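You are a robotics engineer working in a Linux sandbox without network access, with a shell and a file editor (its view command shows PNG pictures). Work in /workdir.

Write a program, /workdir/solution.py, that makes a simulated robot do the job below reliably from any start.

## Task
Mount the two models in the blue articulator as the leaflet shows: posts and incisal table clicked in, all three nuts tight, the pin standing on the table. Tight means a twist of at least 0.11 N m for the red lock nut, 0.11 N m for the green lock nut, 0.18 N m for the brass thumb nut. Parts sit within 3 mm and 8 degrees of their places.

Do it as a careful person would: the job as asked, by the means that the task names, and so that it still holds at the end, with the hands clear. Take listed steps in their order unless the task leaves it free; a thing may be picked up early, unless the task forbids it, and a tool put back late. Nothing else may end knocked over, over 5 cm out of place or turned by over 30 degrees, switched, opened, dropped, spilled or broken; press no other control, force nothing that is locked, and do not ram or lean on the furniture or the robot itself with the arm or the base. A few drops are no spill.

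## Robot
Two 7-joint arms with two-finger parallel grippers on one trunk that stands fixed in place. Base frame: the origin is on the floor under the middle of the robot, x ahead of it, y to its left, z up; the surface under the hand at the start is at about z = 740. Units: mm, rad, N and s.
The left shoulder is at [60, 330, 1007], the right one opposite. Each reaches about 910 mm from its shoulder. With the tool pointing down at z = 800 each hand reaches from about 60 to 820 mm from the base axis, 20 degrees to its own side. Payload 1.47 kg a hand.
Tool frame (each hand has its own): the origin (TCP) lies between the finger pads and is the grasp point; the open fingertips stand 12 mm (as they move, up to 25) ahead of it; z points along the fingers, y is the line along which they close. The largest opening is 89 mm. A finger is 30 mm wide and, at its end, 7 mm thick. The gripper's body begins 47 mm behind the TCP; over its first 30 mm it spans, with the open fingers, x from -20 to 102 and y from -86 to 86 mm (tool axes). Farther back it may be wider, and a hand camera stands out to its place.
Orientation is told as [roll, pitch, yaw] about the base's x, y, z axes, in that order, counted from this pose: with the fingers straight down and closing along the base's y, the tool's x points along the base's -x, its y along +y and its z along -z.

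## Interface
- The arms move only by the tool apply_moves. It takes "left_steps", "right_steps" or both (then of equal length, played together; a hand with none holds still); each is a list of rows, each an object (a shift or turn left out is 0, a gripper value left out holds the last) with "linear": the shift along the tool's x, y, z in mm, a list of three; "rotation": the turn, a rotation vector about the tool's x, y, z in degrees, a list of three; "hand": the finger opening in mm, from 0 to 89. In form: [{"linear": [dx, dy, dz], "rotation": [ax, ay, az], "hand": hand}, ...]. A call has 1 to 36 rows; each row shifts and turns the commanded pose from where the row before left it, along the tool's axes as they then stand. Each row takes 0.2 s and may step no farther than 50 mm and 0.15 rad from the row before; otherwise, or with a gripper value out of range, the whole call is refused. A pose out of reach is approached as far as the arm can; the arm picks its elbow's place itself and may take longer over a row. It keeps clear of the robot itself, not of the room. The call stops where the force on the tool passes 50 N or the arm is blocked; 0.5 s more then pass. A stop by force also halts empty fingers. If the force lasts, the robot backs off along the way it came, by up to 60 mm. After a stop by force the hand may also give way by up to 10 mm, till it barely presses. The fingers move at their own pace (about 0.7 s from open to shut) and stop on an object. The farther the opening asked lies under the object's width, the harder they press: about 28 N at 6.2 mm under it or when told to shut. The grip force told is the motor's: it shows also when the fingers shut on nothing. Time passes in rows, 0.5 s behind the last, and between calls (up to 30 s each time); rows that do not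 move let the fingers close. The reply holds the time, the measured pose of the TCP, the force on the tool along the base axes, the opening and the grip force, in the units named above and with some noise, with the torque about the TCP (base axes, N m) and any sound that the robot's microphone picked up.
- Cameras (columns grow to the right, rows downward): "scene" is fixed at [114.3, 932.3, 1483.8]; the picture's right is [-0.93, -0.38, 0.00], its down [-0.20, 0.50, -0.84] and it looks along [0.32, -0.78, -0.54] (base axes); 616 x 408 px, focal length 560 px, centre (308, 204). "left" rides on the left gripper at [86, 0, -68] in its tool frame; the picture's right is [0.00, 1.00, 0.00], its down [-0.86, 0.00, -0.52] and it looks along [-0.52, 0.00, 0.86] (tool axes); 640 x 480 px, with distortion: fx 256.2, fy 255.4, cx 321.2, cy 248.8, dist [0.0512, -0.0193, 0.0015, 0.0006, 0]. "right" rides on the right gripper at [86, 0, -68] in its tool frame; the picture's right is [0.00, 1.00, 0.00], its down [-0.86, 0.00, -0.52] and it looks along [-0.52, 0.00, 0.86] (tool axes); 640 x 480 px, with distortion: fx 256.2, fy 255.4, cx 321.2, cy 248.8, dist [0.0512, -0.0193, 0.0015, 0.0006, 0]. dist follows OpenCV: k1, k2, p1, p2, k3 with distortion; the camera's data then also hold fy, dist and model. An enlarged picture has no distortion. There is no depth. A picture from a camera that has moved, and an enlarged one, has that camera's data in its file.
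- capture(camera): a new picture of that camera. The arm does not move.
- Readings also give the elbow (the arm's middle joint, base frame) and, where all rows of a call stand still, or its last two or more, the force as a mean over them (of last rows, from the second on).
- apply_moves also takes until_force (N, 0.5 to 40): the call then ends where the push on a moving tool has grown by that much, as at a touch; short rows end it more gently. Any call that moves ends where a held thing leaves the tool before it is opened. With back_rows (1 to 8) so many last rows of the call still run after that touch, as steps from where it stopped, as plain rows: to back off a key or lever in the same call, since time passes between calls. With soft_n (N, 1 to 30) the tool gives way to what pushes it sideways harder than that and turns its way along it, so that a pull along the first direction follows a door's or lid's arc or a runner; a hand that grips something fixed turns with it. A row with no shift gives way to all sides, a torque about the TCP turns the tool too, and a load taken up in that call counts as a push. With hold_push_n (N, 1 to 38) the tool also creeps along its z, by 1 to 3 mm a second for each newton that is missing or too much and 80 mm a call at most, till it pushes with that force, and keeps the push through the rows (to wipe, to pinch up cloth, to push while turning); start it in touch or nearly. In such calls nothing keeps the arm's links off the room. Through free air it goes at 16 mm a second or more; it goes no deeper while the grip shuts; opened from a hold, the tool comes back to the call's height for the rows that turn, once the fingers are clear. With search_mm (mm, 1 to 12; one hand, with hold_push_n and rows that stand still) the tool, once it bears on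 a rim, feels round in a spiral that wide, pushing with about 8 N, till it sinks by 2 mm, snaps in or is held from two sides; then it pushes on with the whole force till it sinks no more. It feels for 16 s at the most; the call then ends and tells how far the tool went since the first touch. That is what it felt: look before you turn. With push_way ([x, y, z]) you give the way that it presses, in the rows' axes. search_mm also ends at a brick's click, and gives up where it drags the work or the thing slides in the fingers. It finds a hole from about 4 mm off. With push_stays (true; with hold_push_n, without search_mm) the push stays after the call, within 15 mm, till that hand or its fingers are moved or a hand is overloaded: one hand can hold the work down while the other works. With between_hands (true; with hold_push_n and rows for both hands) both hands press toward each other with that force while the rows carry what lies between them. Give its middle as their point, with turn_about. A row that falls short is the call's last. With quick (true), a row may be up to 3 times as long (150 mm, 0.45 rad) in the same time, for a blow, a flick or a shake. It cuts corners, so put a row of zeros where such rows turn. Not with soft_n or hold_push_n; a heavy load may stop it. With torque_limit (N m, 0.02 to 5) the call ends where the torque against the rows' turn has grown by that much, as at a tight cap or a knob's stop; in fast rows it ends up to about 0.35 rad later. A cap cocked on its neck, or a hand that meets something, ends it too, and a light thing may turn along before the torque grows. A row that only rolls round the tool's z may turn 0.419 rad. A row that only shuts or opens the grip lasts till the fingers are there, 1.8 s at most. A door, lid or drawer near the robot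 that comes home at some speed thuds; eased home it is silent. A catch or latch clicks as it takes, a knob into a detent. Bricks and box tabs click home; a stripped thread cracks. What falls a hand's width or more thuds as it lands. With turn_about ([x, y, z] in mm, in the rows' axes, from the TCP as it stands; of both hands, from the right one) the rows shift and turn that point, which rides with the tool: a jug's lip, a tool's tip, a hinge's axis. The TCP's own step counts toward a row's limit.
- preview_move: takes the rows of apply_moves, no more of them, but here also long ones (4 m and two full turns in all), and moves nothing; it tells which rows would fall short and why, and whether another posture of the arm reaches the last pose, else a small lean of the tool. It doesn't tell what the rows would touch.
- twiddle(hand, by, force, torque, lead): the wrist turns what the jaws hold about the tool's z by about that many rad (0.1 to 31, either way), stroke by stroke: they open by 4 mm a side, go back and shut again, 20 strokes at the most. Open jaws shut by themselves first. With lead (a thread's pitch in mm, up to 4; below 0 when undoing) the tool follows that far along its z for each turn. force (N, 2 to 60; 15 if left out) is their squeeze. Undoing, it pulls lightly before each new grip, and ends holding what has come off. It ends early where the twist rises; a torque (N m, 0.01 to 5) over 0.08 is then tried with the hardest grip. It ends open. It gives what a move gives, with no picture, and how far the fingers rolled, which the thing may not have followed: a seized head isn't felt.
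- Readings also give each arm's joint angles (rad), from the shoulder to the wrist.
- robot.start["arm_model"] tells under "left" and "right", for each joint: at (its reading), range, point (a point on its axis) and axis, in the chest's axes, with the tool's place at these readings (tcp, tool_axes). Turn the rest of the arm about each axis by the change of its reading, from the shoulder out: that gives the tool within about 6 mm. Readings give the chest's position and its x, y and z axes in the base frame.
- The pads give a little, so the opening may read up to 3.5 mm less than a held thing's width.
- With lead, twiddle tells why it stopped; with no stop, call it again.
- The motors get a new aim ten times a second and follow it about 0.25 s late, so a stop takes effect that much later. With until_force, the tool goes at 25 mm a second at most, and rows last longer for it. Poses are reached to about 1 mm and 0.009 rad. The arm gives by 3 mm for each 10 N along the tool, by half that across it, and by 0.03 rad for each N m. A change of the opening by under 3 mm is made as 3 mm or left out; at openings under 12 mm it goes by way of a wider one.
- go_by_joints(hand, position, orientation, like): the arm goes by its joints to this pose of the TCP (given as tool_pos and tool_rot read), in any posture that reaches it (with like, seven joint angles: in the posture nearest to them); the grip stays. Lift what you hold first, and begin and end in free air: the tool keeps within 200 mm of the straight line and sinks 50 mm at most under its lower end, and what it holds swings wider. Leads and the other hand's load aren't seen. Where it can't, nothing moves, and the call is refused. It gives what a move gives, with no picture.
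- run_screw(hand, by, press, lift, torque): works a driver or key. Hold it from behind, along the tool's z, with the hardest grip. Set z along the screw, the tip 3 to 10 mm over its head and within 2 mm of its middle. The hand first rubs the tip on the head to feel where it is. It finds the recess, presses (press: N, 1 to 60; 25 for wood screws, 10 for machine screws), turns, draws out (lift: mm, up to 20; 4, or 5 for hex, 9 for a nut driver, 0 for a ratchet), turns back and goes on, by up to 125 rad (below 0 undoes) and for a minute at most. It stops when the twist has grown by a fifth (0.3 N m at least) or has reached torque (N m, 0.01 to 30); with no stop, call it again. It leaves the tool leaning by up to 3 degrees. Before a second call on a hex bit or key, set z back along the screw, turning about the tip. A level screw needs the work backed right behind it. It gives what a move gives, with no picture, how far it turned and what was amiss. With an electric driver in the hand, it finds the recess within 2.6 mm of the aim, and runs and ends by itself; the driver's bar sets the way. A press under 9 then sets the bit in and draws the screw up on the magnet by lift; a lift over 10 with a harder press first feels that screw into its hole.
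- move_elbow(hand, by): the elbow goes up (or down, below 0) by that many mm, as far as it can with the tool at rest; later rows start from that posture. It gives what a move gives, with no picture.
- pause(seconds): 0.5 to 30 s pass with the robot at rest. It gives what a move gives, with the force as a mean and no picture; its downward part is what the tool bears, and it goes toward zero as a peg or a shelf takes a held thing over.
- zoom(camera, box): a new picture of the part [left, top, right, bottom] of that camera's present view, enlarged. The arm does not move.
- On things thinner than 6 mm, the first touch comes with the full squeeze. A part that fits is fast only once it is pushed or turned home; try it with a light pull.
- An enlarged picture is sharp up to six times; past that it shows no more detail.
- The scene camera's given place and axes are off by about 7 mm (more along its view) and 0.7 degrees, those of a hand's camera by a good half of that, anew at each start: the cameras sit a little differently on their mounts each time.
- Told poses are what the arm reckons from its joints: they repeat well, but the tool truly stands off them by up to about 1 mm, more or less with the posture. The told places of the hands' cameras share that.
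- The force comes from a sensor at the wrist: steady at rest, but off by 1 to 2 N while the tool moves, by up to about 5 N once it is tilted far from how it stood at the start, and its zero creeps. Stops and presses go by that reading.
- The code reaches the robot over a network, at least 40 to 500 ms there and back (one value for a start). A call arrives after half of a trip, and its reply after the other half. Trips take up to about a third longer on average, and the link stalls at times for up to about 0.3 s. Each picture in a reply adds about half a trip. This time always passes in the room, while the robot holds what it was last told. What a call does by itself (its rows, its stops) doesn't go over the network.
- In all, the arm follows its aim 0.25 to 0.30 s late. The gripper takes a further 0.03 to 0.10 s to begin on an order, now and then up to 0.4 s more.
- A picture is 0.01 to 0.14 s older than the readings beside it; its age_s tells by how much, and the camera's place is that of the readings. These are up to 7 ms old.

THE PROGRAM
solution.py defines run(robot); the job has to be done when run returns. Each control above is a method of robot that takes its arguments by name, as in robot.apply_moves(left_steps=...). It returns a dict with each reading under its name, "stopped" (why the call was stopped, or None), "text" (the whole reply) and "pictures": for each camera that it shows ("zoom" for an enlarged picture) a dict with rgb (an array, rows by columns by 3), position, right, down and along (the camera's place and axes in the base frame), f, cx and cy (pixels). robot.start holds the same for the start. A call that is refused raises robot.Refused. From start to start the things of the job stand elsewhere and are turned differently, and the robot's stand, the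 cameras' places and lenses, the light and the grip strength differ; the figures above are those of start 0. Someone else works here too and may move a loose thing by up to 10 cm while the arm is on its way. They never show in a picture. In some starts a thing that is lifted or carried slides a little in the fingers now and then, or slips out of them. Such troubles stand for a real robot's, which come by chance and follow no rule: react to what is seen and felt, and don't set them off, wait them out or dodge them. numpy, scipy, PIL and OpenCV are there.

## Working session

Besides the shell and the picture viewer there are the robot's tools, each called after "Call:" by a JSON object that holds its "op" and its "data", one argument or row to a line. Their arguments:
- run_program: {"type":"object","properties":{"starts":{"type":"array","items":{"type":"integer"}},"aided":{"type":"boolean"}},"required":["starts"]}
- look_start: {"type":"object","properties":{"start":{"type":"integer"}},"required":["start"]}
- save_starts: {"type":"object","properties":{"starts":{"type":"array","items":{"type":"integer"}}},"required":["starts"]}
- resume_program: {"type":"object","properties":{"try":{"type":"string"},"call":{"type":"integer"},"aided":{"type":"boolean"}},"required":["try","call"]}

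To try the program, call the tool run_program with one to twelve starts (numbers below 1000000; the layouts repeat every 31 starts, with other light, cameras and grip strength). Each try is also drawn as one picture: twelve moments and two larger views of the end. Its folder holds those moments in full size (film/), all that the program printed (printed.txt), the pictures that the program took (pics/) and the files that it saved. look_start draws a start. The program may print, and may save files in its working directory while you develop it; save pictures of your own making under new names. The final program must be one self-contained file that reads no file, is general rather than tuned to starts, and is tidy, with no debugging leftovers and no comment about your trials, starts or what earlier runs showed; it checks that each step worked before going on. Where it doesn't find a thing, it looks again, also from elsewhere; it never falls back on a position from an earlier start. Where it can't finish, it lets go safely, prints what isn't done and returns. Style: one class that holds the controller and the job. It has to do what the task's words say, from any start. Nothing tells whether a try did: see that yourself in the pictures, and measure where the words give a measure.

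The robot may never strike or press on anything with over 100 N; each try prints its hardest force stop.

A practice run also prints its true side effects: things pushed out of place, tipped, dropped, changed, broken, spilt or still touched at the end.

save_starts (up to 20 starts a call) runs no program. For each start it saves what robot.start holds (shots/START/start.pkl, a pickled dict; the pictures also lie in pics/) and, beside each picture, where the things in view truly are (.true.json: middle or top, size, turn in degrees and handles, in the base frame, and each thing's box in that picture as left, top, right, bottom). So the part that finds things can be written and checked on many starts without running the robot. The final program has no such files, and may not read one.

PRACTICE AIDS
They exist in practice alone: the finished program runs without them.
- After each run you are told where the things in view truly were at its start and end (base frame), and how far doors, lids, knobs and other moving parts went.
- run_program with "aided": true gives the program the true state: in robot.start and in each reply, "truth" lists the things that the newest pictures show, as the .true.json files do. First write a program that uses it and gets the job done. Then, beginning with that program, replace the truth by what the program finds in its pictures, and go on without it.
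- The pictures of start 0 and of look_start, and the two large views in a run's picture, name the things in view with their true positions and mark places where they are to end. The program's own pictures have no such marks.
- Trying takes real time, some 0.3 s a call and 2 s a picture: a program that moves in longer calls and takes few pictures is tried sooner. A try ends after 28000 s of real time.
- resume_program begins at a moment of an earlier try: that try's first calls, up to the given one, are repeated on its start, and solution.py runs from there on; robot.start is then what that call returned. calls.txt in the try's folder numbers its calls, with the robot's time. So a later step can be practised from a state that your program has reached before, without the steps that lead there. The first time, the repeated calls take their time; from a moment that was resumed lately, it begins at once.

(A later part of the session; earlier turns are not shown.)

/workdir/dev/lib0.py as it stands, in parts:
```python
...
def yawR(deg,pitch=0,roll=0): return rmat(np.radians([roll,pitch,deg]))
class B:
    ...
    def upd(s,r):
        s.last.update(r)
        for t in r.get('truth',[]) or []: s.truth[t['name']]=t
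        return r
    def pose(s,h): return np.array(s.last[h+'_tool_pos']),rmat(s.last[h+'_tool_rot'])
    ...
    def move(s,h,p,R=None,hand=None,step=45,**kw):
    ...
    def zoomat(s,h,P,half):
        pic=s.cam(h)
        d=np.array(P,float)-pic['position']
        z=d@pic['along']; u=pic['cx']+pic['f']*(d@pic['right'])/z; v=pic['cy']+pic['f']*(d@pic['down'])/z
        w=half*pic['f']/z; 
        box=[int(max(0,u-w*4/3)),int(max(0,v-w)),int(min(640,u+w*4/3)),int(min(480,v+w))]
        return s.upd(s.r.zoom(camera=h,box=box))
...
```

View /tmp/m0.png

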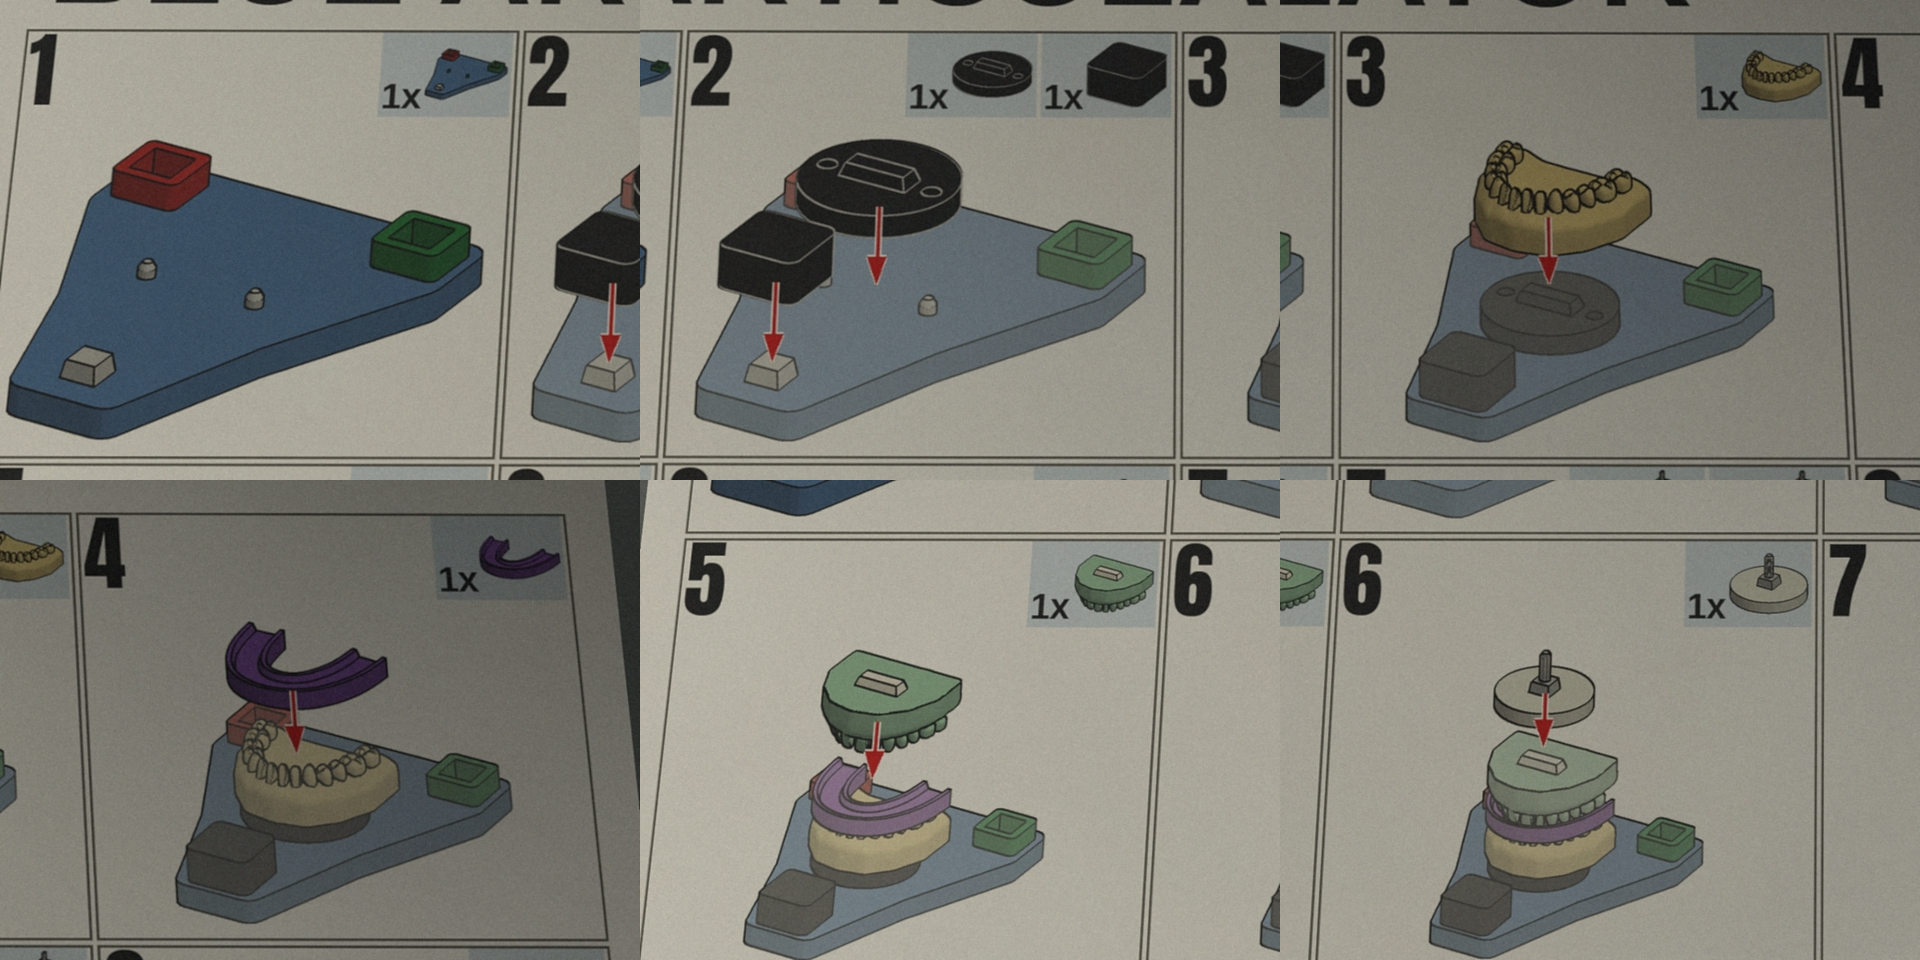

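View /tmp/m1.png

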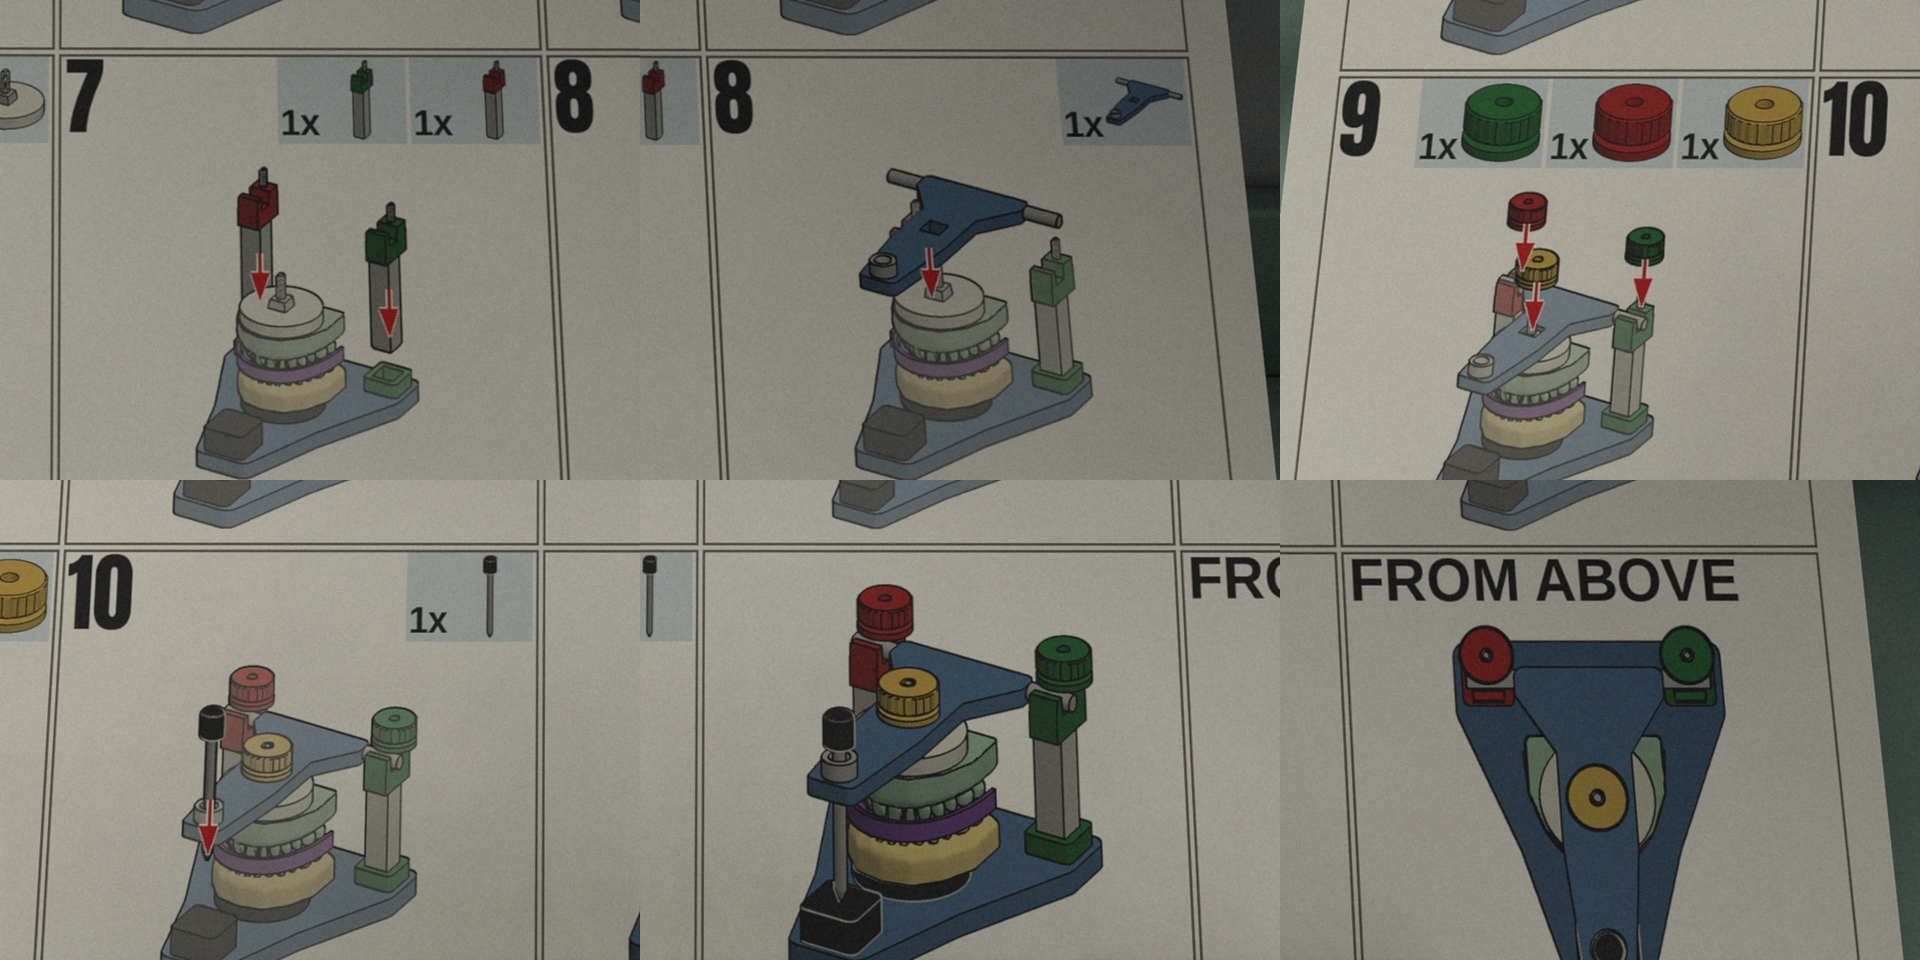

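```bash
cd /workdir
cat dev/lib0.py > solution.py; cat >> solution.py <<'EOF'
import json
def run(robot):
    b=B(robot); T=dict(b.truth); log=[]
    b.move('right',[350,-500,1050])
    h='left'
    def go(h,p,yaw,cur):
        p0,_=b.pose(h)
        n=int(abs(yaw-cur)//120)+1
        for i in range(1,n+1):
            b.move(h,p0+(np.array(p)-p0)*i/n,yawR(cur+(yaw-cur)*i/n))
    plan={'left':[('articulator frame',95),('black mounting plate',38),('white mounting plate',40),('yellow lower model',44),('green lock nut',26),('red lock nut',26),('brass thumb nut',26),('red post',75)],
          'right':[('green upper model',44),('upper arm',85),('incisal table',28),('purple bite record',44),('articulator frame',95)]}
    for h,sg in (('left',1),('right',-1)):
        cur=0
        for yaw,D,z in ((0,0,880),(0,190,880),(90*sg,170,880),(180*sg,140,900)):
            for n,half in plan[h]:
                c=np.array(T[n]['centre']); a=np.radians(yaw); fw=np.array([np.cos(a),np.sin(a),0])
                p=c+fw*(86-D); p[2]=z+(30 if n=='red post' else 0)
                sh=np.array([60,330*sg])
                if np.linalg.norm(p[:2]-sh)>700 or p[0]+(100 if yaw else 0)>835: 
                    print('skip',n,yaw,D); continue
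                go(h,p,yaw,cur); cur=yaw
                r=b.zoomat(h,c,half)
                z_=r['pictures']['zoom']
                log.append(dict(name=n,hand=h,yaw=yaw,D=D,pic=z_,pose=b.pose(h),q=b.last[h+'_joint angles']))
        go(h,[350,500*sg,1050],0,cur)
    pickle.dump(log,open('log.pkl','wb'))
EOF
```

```text
(no output)
```

Call:
{"op": "run_program", "data": {
  "starts": [0],
  "aided": true
}}

```text
start 0: the program ran to its end; ended at 132 s after 97 calls; force stops 0; side effects: none; picture: runs/005_start0/film.png
truly, at the start (base frame, mm): articulator frame middle [556.0, -57.0, 750.0], turned -84.0 degrees; incisal pin middle [695.0, 70.0, 789.0], turned -105.0 degrees; black mounting plate middle [565.0, 76.0, 746.0], turned -110.0 degrees; white mounting plate middle [596.0, 182.0, 755.0], turned -55.0 degrees; yellow lower model middle [397.0, 199.0, 752.0], turned 79.0 degrees; purple bite record middle [401.0, -307.0, 744.0], turned 52.0 degrees; green upper model middle [722.0, -86.0, 754.0], turned -23.0 degrees; upper arm middle [618.0, -245.0, 748.0], turned 172.0 degrees; red post middle [710.0, 115.0, 793.0], turned -105.0 degrees; red lock nut middle [421.0, -68.0, 747.0], turned 64.0 degrees; green post middle [723.0, 165.0, 793.0], turned -105.0 degrees; green lock nut middle [467.0, 70.0, 747.0], turned 162.0 degrees; incisal table middle [506.0, -157.0, 747.0], turned -2.0 degrees; brass thumb nut middle [361.0, -57.0, 747.0], turned 157.0 degrees; small steel ring middle [499.0, 345.0, 767.0], turned -90.0 degrees; premolar die middle [519.0, -384.0, 763.0], turned -90.0 degrees
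truly, at the end (base frame, mm): articulator frame middle [556.0, -57.0, 750.0], turned -84.0 degrees; incisal pin middle [695.0, 70.0, 789.0], turned -105.0 degrees; black mounting plate middle [565.0, 76.0, 746.0], turned -110.0 degrees; white mounting plate middle [596.0, 182.0, 755.0], turned -55.0 degrees; yellow lower model middle [397.0, 199.0, 752.0], turned 79.0 degrees; purple bite record middle [401.0, -307.0, 744.0], turned 52.0 degrees; green upper model middle [722.0, -86.0, 754.0], turned -23.0 degrees; upper arm middle [618.0, -245.0, 748.0], turned 172.0 degrees; red post middle [710.0, 115.0, 793.0], turned -105.0 degrees; red lock nut middle [421.0, -68.0, 747.0], turned 64.0 degrees; green post middle [723.0, 165.0, 793.0], turned -105.0 degrees; green lock nut middle [467.0, 70.0, 747.0], turned 162.0 degrees; incisal table middle [506.0, -157.0, 747.0], turned -2.0 degrees; brass thumb nut middle [361.0, -57.0, 747.0], turned 157.0 degrees; large steel ring middle [499.0, 425.0, 767.0], turned -90.0 degrees; left incisor segment middle [520.0, -486.0, 765.0], turned -90.0 degrees
skip red post 0 0
skip red post 90 170
skip red post 180 140
skip green upper model 0 0
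skip green upper model -90 170
skip green upper model -180 140
```

```bash
cd /workdir; cat > dev/mont.py <<'EOF'
import sys,pickle,numpy as np,cv2
from PIL import Image
def mont(ims,cols,out,scale=1.0,labels=None):
    h=max(i.shape[0] for i in ims);w=max(i.shape[1] for i in ims)
    rows=(len(ims)+cols-1)//cols
    W=np.zeros((rows*h,cols*w,3),np.uint8)
    for k,i in enumerate(ims):
        i=np.ascontiguousarray(i).copy()
        if labels: cv2.putText(i,str(labels[k]),(5,22),cv2.FONT_HERSHEY_SIMPLEX,0.7,(255,255,0),2)
        W[k//cols*h:k//cols*h+i.shape[0],k%cols*w:k%cols*w+i.shape[1]]=i
    if scale!=1: W=cv2.resize(W,None,fx=scale,fy=scale,interpolation=cv2.INTER_AREA)
    Image.fromarray(W).save(out)
EOF
python3 -c "
import sys;sys.path.insert(0,'dev')
from mont import *
L=pickle.load(open('runs/005_start0/log.pkl','rb'))
print([(i,l['name'][:9],l['hand'][0],l['yaw'],l['D']) for i,l in enumerate(L)])
S=[l for l in L if l['D']==0]
mont([l['pic']['rgb'] for l in S],4,'/tmp/m0.png',0.75)
"
```

```text
[(0, 'articulat', 'l', 0, 0), (1, 'black mou', 'l', 0, 0), (2, 'white mou', 'l', 0, 0), (3, 'yellow lo', 'l', 0, 0), (4, 'green loc', 'l', 0, 0), (5, 'red lock ', 'l', 0, 0), (6, 'brass thu', 'l', 0, 0), (7, 'articulat', 'l', 0, 190), (8, 'black mou', 'l', 0, 190), (9, 'white mou', 'l', 0, 190), (10, 'yellow lo', 'l', 0, 190), (11, 'green loc', 'l', 0, 190), (12, 'red lock ', 'l', 0, 190), (13, 'brass thu', 'l', 0, 190), (14, 'red post', 'l', 0, 190), (15, 'articulat', 'l', 90, 170), (16, 'black mou', 'l', 90, 170), (17, 'white mou', 'l', 90, 170), (18, 'yellow lo', 'l', 90, 170), (19, 'green loc', 'l', 90, 170), (20, 'red lock ', 'l', 90, 170), (21, 'brass thu', 'l', 90, 170), (22, 'articulat', 'l', 180, 140), (23, 'black mou', 'l', 180, 140), (24, 'white mou', 'l',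 180, 140), (25, 'yellow lo', 'l', 180, 140), (26, 'green loc', 'l', 180, 140), (27, 'red lock ', 'l', 180, 140), (28, 'brass thu', 'l', 180, 140), (29, 'upper arm', 'r', 0, 0), (30, 'incisal t', 'r', 0, 0), (31, 'purple bi', 'r', 0, 0), (32, 'articulat', 'r', 0, 0), (33, 'green upp', 'r', 0, 190), (34, 'upper arm', 'r', 0, 190), (35, 'incisal t', 'r', 0, 190), (36, 'purple bi', 'r', 0, 190), (37, 'articulat', 'r', 0, 190), (38, 'upper arm', 'r', -90, 170), (39, 'incisal t', 'r', -90, 170), (40, 'purple bi', 'r', -90, 170), (41, 'articulat', 'r', -90, 170), (42, 'upper arm', 'r', -180, 140), (43, 'incisal t', 'r', -180, 140), (44, 'purple bi', 'r', -180, 140), (45, 'articulat', 'r', -180, 140)]
```

View /tmp/m0.png

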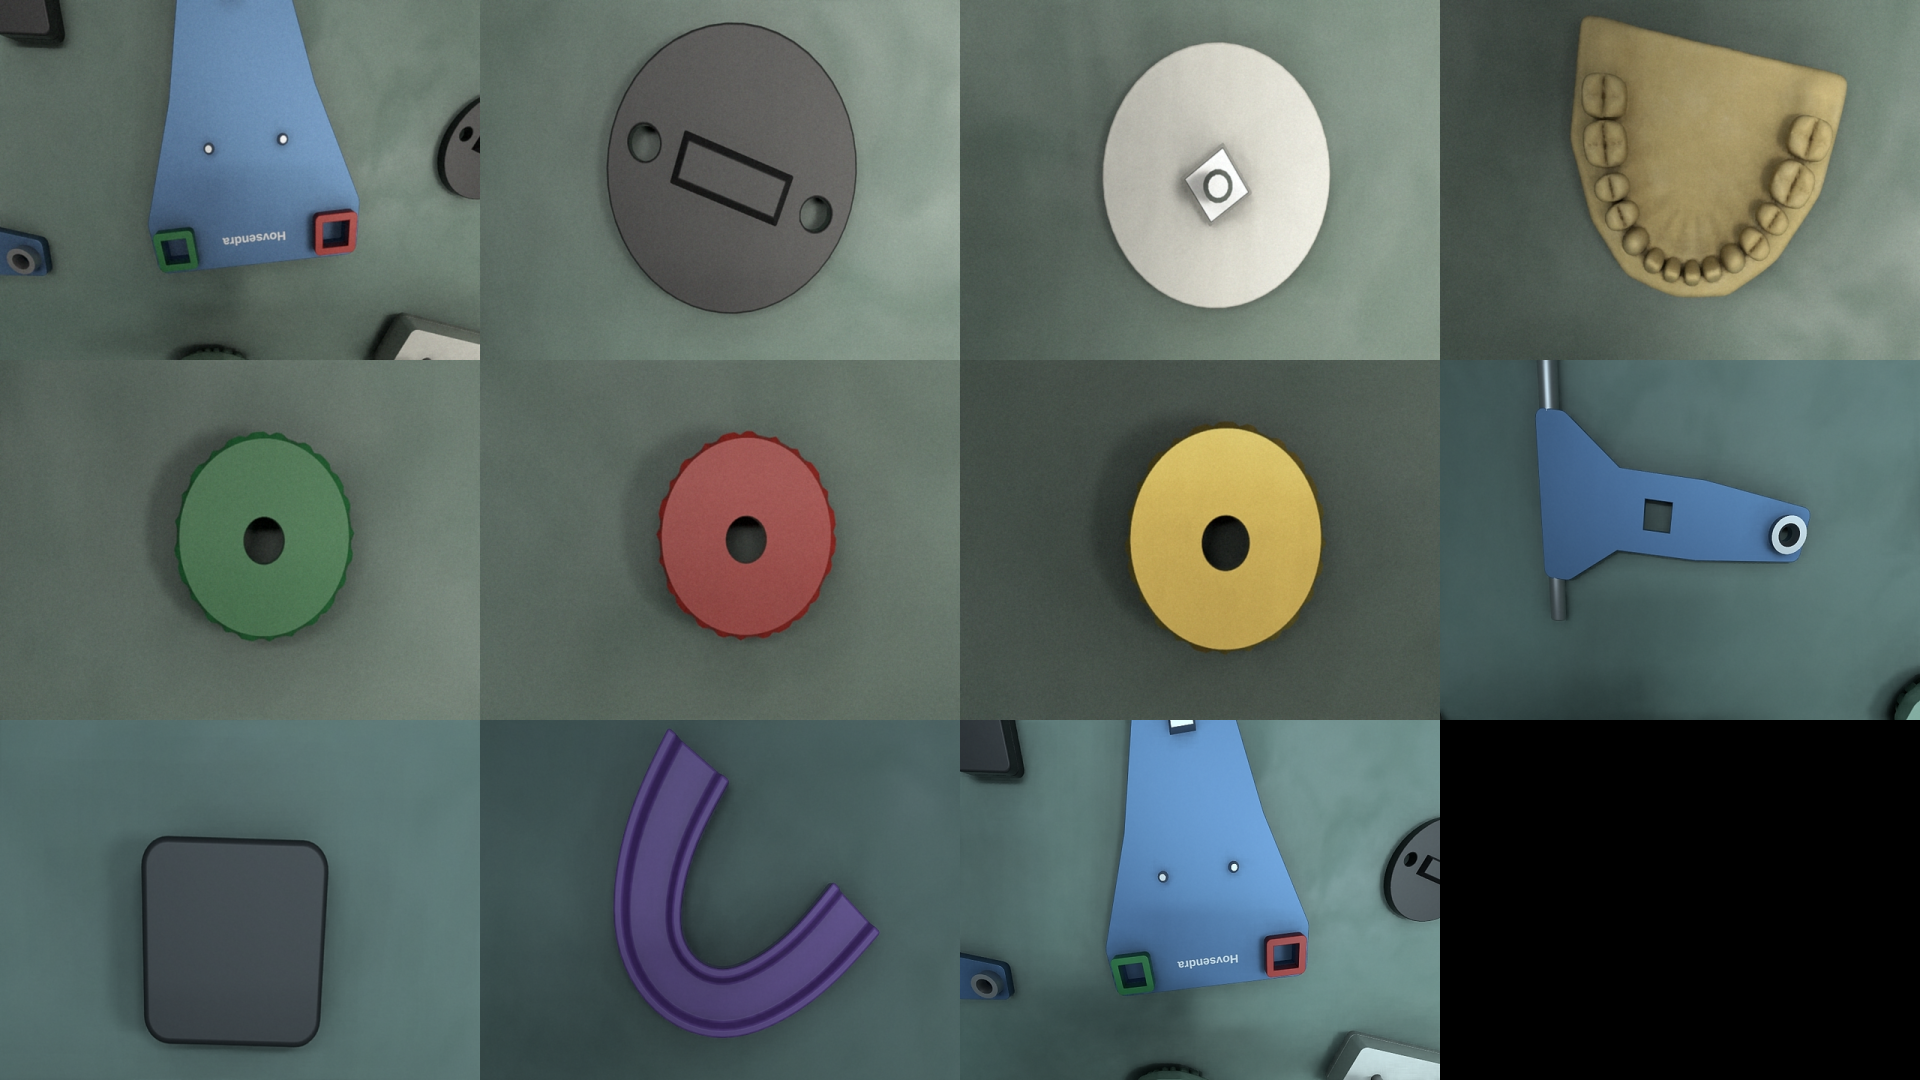

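```bash
cd /workdir; python3 -c "
import sys;sys.path.insert(0,'dev')
from mont import *
L=pickle.load(open('runs/005_start0/log.pkl','rb'))
I=[7,15,14,8,9,10,18,12,13,33,34,38,35,36,40,22]
mont([L[i]['pic']['rgb'] for i in I],4,'/tmp/m0.png',0.78,I)
for l in L[:3]: print({k:v for k,v in l['pic'].items() if k!='rgb'}, l['pose'])
"
```

```text
{'position': array([556.7, -57.7, 947.8]), 'right': array([ 0.0014,  1.    , -0.0011]), 'down': array([ 8.571e-01, -6.000e-04,  5.152e-01]), 'along': array([ 0.5152, -0.0016, -0.8571]), 'f': 439.8, 'cx': 319.7, 'cy': 433.5, 'age_s': 0.03} (array([642.6, -57.4, 881.5]), array([[-1.,  0.,  0.],
       [ 0.,  1.,  0.],
       [ 0.,  0., -1.]]))
{'position': array([564.4,  76.2, 947.1]), 'right': array([ 0.0011,  1.    , -0.0022]), 'down': array([8.565e-01, 1.000e-04, 5.162e-01]), 'along': array([ 0.5162, -0.0025, -0.8565]), 'f': 1096.3, 'cx': 318.8, 'cy': 886.5, 'age_s': 0.024} (array([649.8,  75.8, 878.4]), array([[-9.99998000e-01,  1.99998267e-03, -7.99997333e-06],
       [ 1.99999867e-03,  9.99990000e-01, -3.99998133e-03],
       [-8.47032947e-22, -3.99998933e-03, -9.99992000e-01]]))
{'position': array([597.2, 180.8, 949.2]), 'right': array([2.0e-04, 1.0e+00, 1.2e-03]), 'down': array([ 8.563e-01, -8.000e-04,  5.166e-01]), 'along': array([ 0.5166,  0.0009, -0.8563]), 'f': 1003.7, 'cx': 322.9, 'cy': 848.5, 'age_s': 0.017} (array([683.6, 181.9, 880.8]), array([[-9.99998000e-01, -1.99998267e-03, -7.99997333e-06],
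       [-1.99999867e-03,  9.99990000e-01,  3.99998133e-03],
       [-8.47032947e-22,  3.99998933e-03, -9.99992000e-01]]))
```

View /tmp/m0.png

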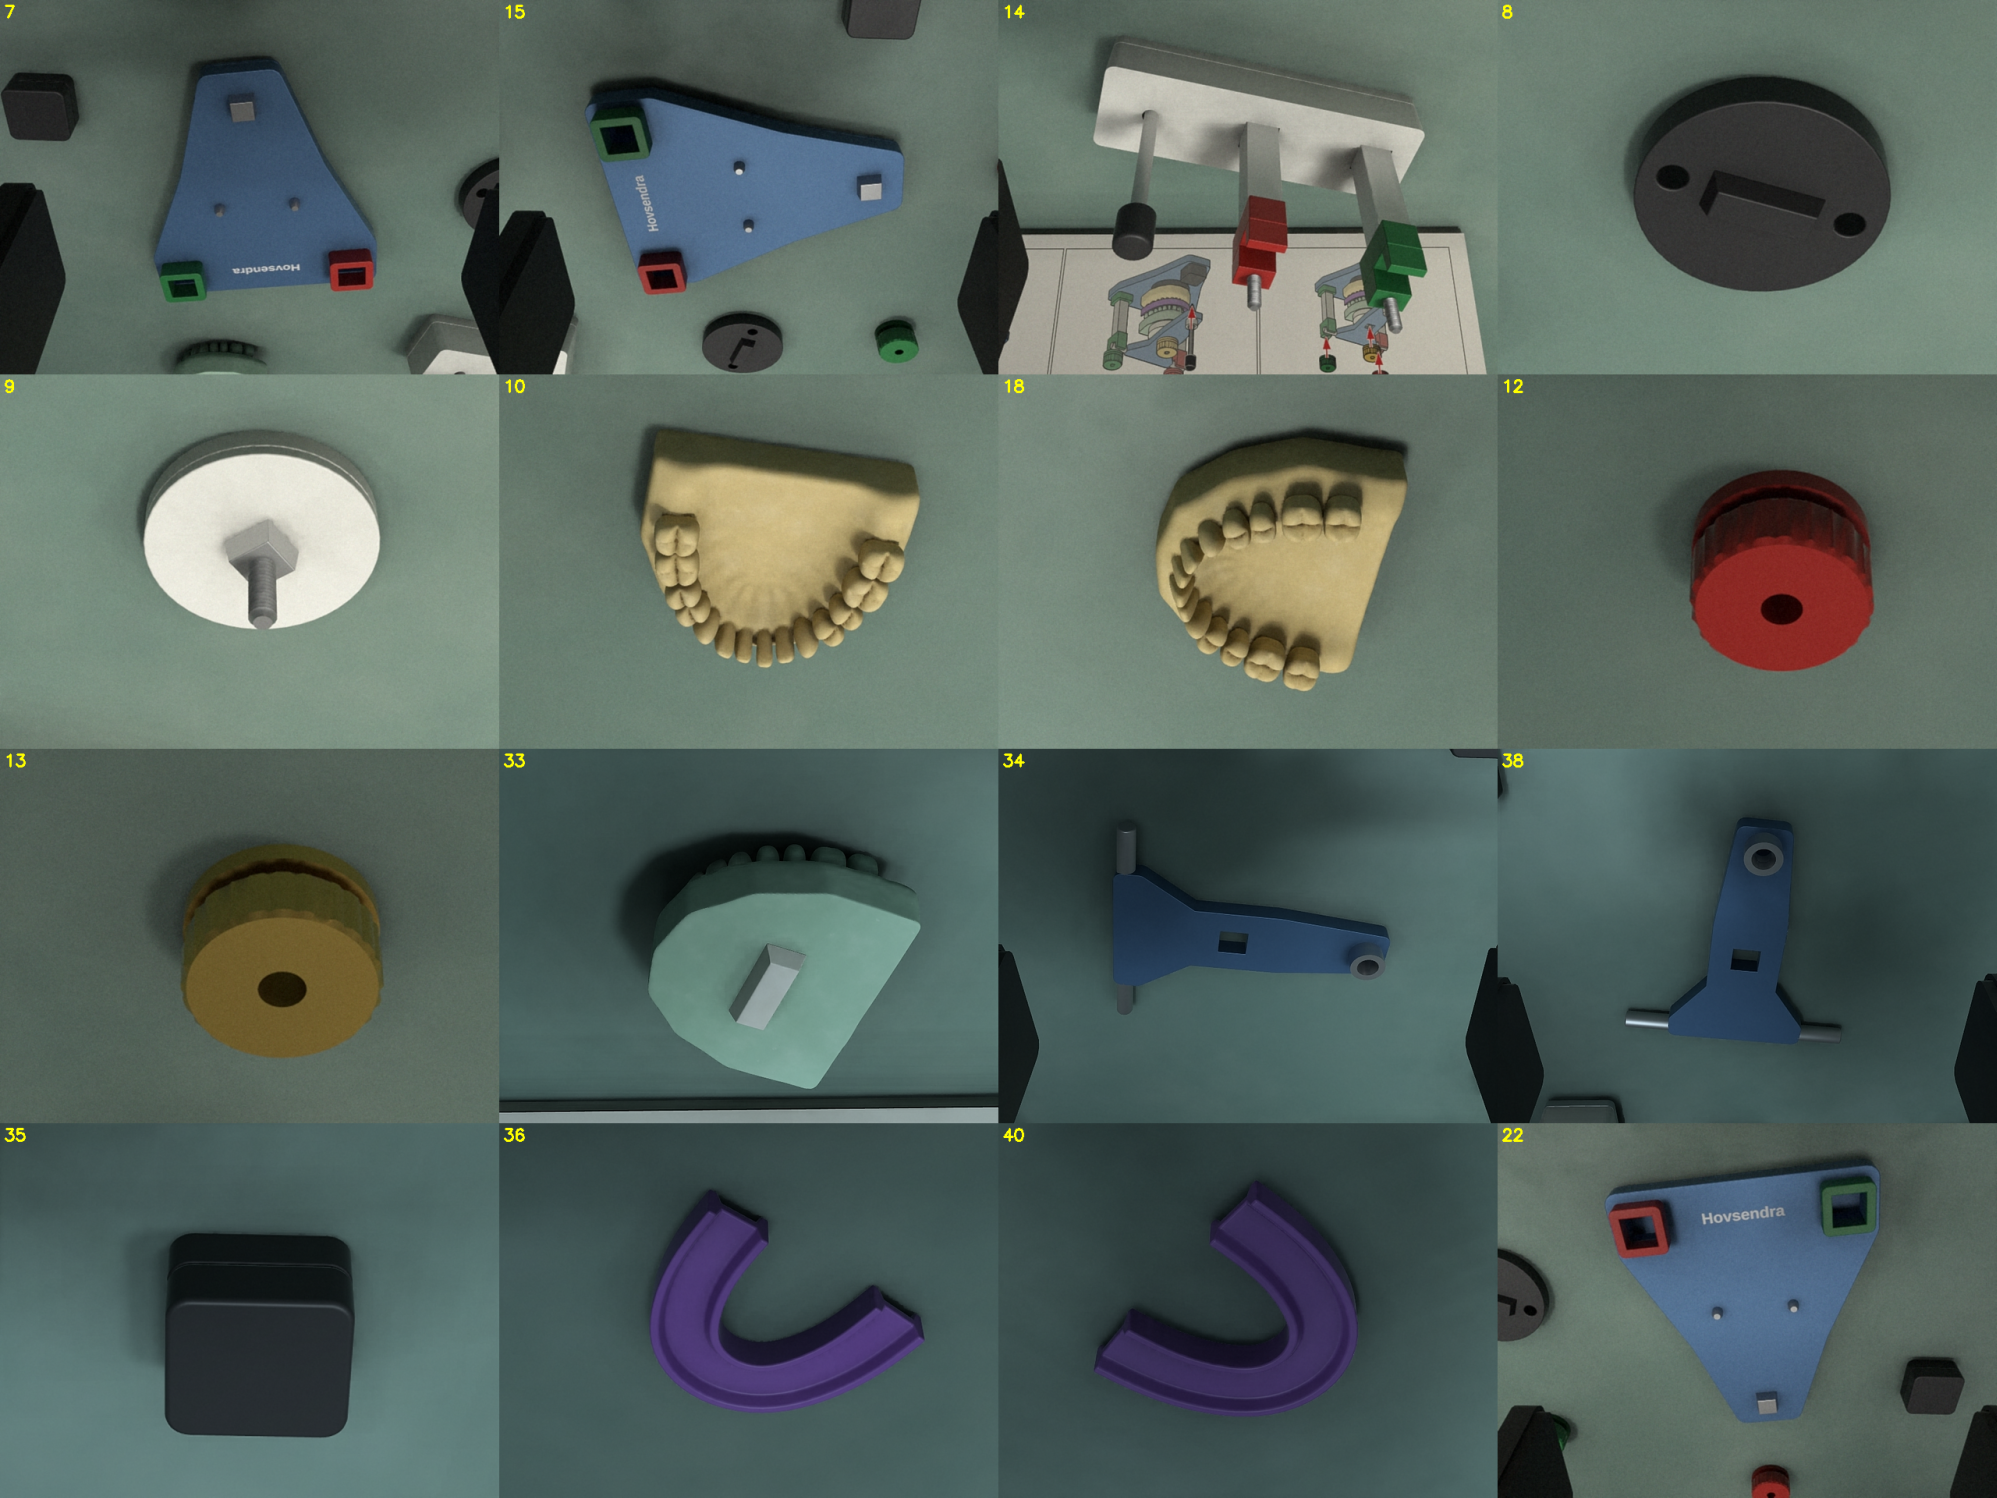

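```bash
cd /workdir; cat > dev/cal0.py <<'EOF'
import sys;sys.path.insert(0,'dev')
from mont import *
from scipy.spatial.transform import Rotation as Rot
from scipy.optimize import least_squares
from scipy import ndimage as ni
L=pickle.load(open('runs/005_start0/log.pkl','rb'))
def camRT(p): 
    R=np.stack([p['right'],p['down'],p['along']],1); U,_,V=np.linalg.svd(R); return U@V,np.array(p['position'])
if __name__=='__main__':
  off=[]
  for l in L:
    R,t=camRT(l['pic']); p,Rt=l['pose']
    off.append(np.r_[Rt.T@(t-p),Rot.from_matrix(Rt.T@R).as_rotvec()])
  off=np.array(off); print(off.mean(0),off.std(0))
  obs=[]
  for i,l in enumerate(L):
    if 'nut' in l['name']:
        im=l['pic']['rgb'].astype(float); v=ni.gaussian_filter(im.max(2),1.5)
        best=None
        for th in np.arange(15,110,3):
            lab,n=ni.label(v<th)
            for k in range(1,n+1):
                m=(lab==k); a=m.sum()
                if 1200<a<6000:
                    c=cv2.findContours(m.astype(np.uint8),cv2.RETR_EXTERNAL,cv2.CHAIN_APPROX_NONE)[0][0]
                    e=cv2.fitEllipse(c); ea=np.pi*e[1][0]*e[1][1]/4
                    ring=ni.binary_dilation(m,iterations=2)&~ni.binary_erosion(m,iterations=1)
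                    g=np.hypot(*np.gradient(v))[ring].mean()
                    if abs(ea/cv2.contourArea(c)-1)<0.01 and e[1][1]<1.9*e[1][0] and (best is None or g>best[0]): best=(g,e)
        print(i,l['name'],best)
        if best: obs.append((i,l['name'],best[1][0]))
  names=sorted({o[1] for o in obs})
  def res(x,c0=0.0):
    out=[]
    for i,n,uv in obs:
        p=L[i]['pic'];R,t=camRT(p); t=t+R@x[:3]; R=R@Rot.from_rotvec(x[3:6]).as_matrix()
        k=names.index(n); P=np.r_[x[6+2*k:8+2*k],754]
        d=R.T@(P-t); out+=[(p['cx']+p['f']*d[0]/d[2]-uv[0]-c0)*d[2]/p['f'],(p['cy']+p['f']*d[1]/d[2]-uv[1]-c0)*d[2]/p['f']]
    return np.array(out)
  r=least_squares(res,np.r_[np.zeros(6),361,-57,467,70,421,-68]); print(r.x.round(4)); print(r.fun.round(2).reshape(-1,2).tolist())
EOF
python3 dev/cal0.py
```

```text
[ 86.44174484  -0.11237222 -68.31556425  -0.4255048   -0.42610973
   1.52917785] [0.61865158 0.6964894  0.46125655 0.00209361 0.00160186 0.00096515]
4 green lock nut (np.float64(18.33645387120619), ((351.5043029785156, 240.219482421875), (52.776302337646484, 62.32545852661133), 1.7671765089035034))
5 red lock nut (np.float64(24.376489985357576), ((354.39703369140625, 238.92869567871094), (52.805477142333984, 61.90906524658203), 1.472733736038208))
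6 brass thumb nut (np.float64(36.95825081766241), ((353.7192077636719, 243.69589233398438), (61.860923767089844, 72.41300964355469), 1.4628304243087769))
11 green lock nut (np.float64(19.663070555148945), ((353.616943359375, 300.8206481933594), (37.09347915649414, 50.894439697265625), 90.33290100097656))
12 red lock nut (np.float64(21.16093822790121), ((363.9814147949219, 300.60540771484375), (37.294456481933594, 51.54804611206055), 90.2527847290039))
13 brass thumb nut (np.float64(16.72286324387121), ((361.5616149902344, 308.0311279296875), (43.683143615722656, 60.78439712524414), 89.9349594116211))
19 green lock nut (np.float64(19.8999687781338), ((360.12725830078125, 299.0900573730469), (38.18346405029297, 50.671260833740234), 88.88636779785156))
20 red lock nut (np.float64(17.796515006216364), ((362.693359375, 300.0902099609375), (38.71510696411133, 51.5523567199707), 89.00978088378906))
21 brass thumb nut (np.float64(32.63291801427047), ((354.615478515625, 302.08544921875), (45.80156326293945, 61.132171630859375), 89.16143035888672))
26 green lock nut (np.float64(17.521630275219575), ((335.4386291503906, 286.0251770019531), (42.73478317260742, 51.18675994873047), 89.15833282470703))
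27 red lock nut (np.float64(21.05014704288308), ((355.6841735839844, 296.0984191894531), (42.56551742553711, 50.92859649658203), 87.81392669677734))
28 brass thumb nut (np.float64(17.859352872576963), ((348.6094665527344, 288.0264892578125), (50.439876556396484, 60.63112258911133), 89.7229232788086))
[ 1.217000e-01  7.780400e+00 -2.478700e+00  3.510000e-02 -1.300000e-02
 -8.400000e-03  3.614002e+02 -5.728900e+01  4.664625e+02  6.917030e+01
  4.203137e+02 -6.823680e+01]
[[0.07, 0.1], [-0.11, -0.11], [0.03, 0.02], [-0.11, 0.11], [0.06, -0.1], [-0.05, -0.03], [0.17, -0.02], [-0.15, 0.1], [0.1, 0.04], [-0.05, 0.04], [0.02, -0.06], [0.01, -0.11]]
```

```bash
cd /workdir; cat > dev/rect.py <<'EOF'
import sys;sys.path.insert(0,'dev')
from cal0 import *
def rect(p,c,yaw,z,half,ppm,mount=np.zeros(6),grid=10):
    R,t=camRT(p); t=t+R@mount[:3]; R=R@Rot.from_rotvec(mount[3:6]).as_matrix()
    n=int(2*half*ppm); g=(np.arange(n)+.5)/ppm-half
    X,Y=np.meshgrid(g,-g); a=np.radians(yaw)
    P=np.stack([c[0]+X*np.cos(a)-Y*np.sin(a),c[1]+X*np.sin(a)+Y*np.cos(a),z+0*X],-1)
    d=(P-t)@R; u=p['cx']+p['f']*d[...,0]/d[...,2]; v=p['cy']+p['f']*d[...,1]/d[...,2]
    im=cv2.remap(p['rgb'],u.astype(np.float32),v.astype(np.float32),cv2.INTER_CUBIC)
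    if grid:
      o=im.copy()
      for k in range(-int(half//grid),int(half//grid)+1):
        q=int((k*grid+half)*ppm); col=(255,255,0) if k==0 else (255,255,255)
        cv2.line(o,(q,0),(q,n),col,1); cv2.line(o,(0,q),(n,q),col,1)
      im=cv2.addWeighted(im,.75,o,.25,0)
    return im
if __name__=='__main__':
    ims=[rect(L[22]['pic'],(556,-57),-84,752,80,6),rect(L[38]['pic'],(618,-245),172,748,80,6)]
    mont([np.clip(i*1.5,0,255).astype(np.uint8) for i in ims],2,'/tmp/m0.png')
EOF
python3 dev/rect.py
```

```text
(no output)
```

View /tmp/m0.png

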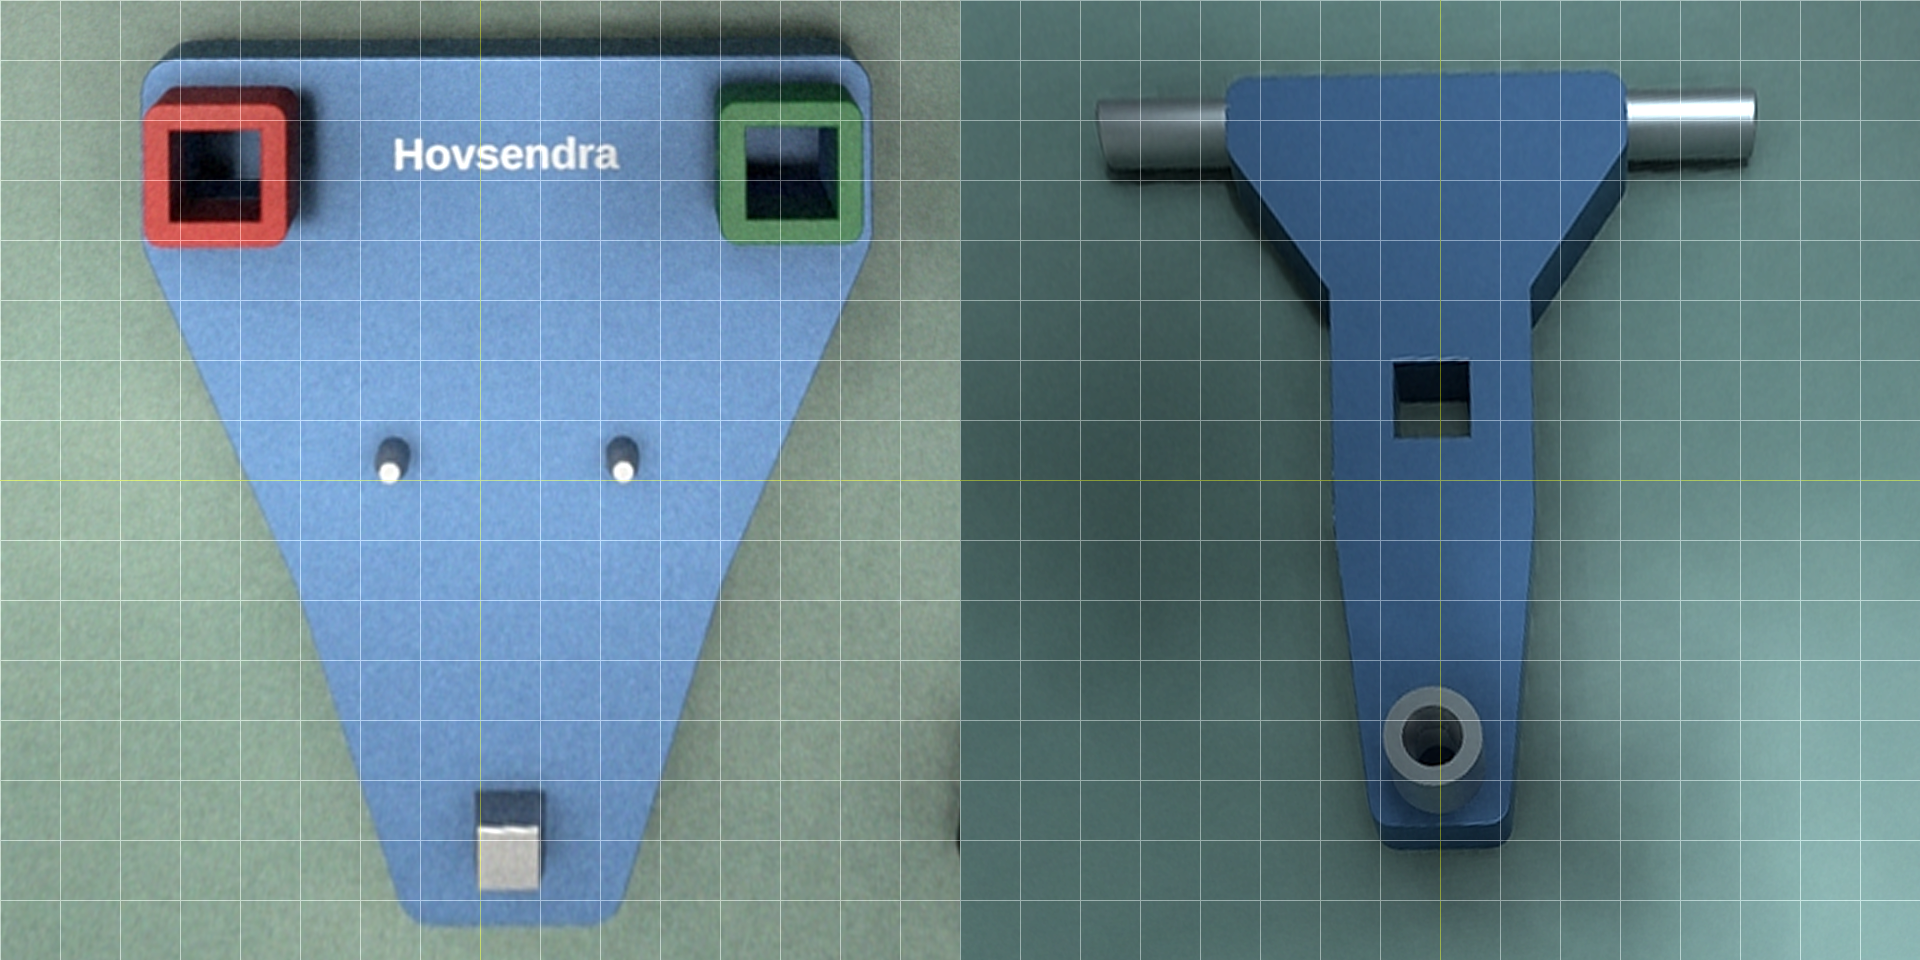

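```bash
cd /workdir; cat dev/lib0.py > solution.py; cat >> solution.py <<'EOF'
def run(robot):
    b=B(robot); T=dict(b.truth); log=[]
    b.move('right',[350,-500,1050])
    h='left'
    def show(tag): 
        p,R=b.pose(h); print(tag,b.last['time_s'],p,b.last[h+'_tool_rot'],b.last[h+'_contact_force'])
    b.move(h,[600,0,900],yawR(0)); show('arrive')
    for i in range(3): b.upd(robot.pause(seconds=0.5)); show('pause')
    for i in range(2): b.upd(robot.apply_moves(left_steps=[{}])); show('zero row')
    for d in ([.3,0,0],[.3,0,0],[.3,0,0],[-.3,0,0],[-.3,0,0],[-.3,0,0],[0,.3,0],[0,.3,0],[0,.3,0],[0,-.3,0],[0,-.3,0],[0,-.3,0],[0,0,.3],[0,0,.3],[0,0,.3],[0,0,-.3],[0,0,-.3],[0,0,-.3],[5,0,0],[-5,0,0],[0,5,0],[0,-5,0],[0,0,5],[0,0,-5]):
        b.upd(robot.apply_moves(left_steps=[{'linear':d},{},{}])); show(str(d))
    def go(h,p,yaw,cur,pitch=0):
        p0,_=b.pose(h)
        n=int(abs(yaw-cur)//120)+1
        for i in range(1,n+1):
            b.move(h,p0+(np.array(p)-p0)*i/n,yawR(cur+(yaw-cur)*i/n,pitch))
        b.upd(robot.pause(seconds=1.0))
    def shot(n,c,half,**k):
        r=b.zoomat(h,c,half)
        log.append(dict(name=n,hand=h,pic=r['pictures']['zoom'],pose=b.pose(h),q=b.last[h+'_joint angles'],width=b.last[h+'_grip_width'],**k))
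    for h,sg in (('left',1),('right',-1)):
        cur=0
        views=[('articulator frame',88,y*sg,D,z,pt) for y,D,z,pt in ((0,40,900,15),(0,190,860,-10),(60,120,870,0),(120,60,880,15),(180,130,890,0),(240,150,880,-15))]
        if h=='left': views+=[('red post',70,y,D,z,pt) for y,D,z,pt in ((180,-20,920,25),(90,190,900,-15),(30,180,890,-15),(-20,170,890,-15))]
        else: views+=[('green upper model',42,y,D,z,pt) for y,D,z,pt in ((-180,-20,880,15),(-90,150,860,0),(-40,150,850,0),(30,150,850,0))]+[('upper arm',80,y,D,z,pt) for y,D,z,pt in ((0,60,880,10),(-60,160,840,-10),(-120,160,840,-10))]
        for n,half,yaw,D,z,pt in views:
            c=np.array(T[n]['centre']); R=yawR(yaw,pt); a=np.radians(yaw); fw=np.array([np.cos(a),np.sin(a),0])
            cam=c-fw*D; cam[2]=z+68
            p=cam-R@np.array([86,0,-68.])
            go(h,p,yaw,cur,pt); cur=yaw
            print(n,yaw,p.round(),b.pose(h)[0])
            shot(n,c,half,yaw=yaw,D=D)
        go(h,[330,-20*sg+100*sg,950],0,cur)
        for w in (89,60,30,14,0):
            b.upd(robot.apply_moves(**{h+'_steps':[{'hand':w},{},{},{}]}))
            r=robot.zoom(camera=h,box=[140,210,500,480])
            log.append(dict(name='fingers',hand=h,pic=r['pictures']['zoom'],pose=b.pose(h),width=b.last[h+'_grip_width']))
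            print(w,b.last[h+'_grip_width'],b.last[h+'_gripper_force'])
        if h=='left': go(h,[350,500*sg,1050],0,0)
    pickle.dump(log,open('log.pkl','wb'))
EOF
```

```text
(no output)
```

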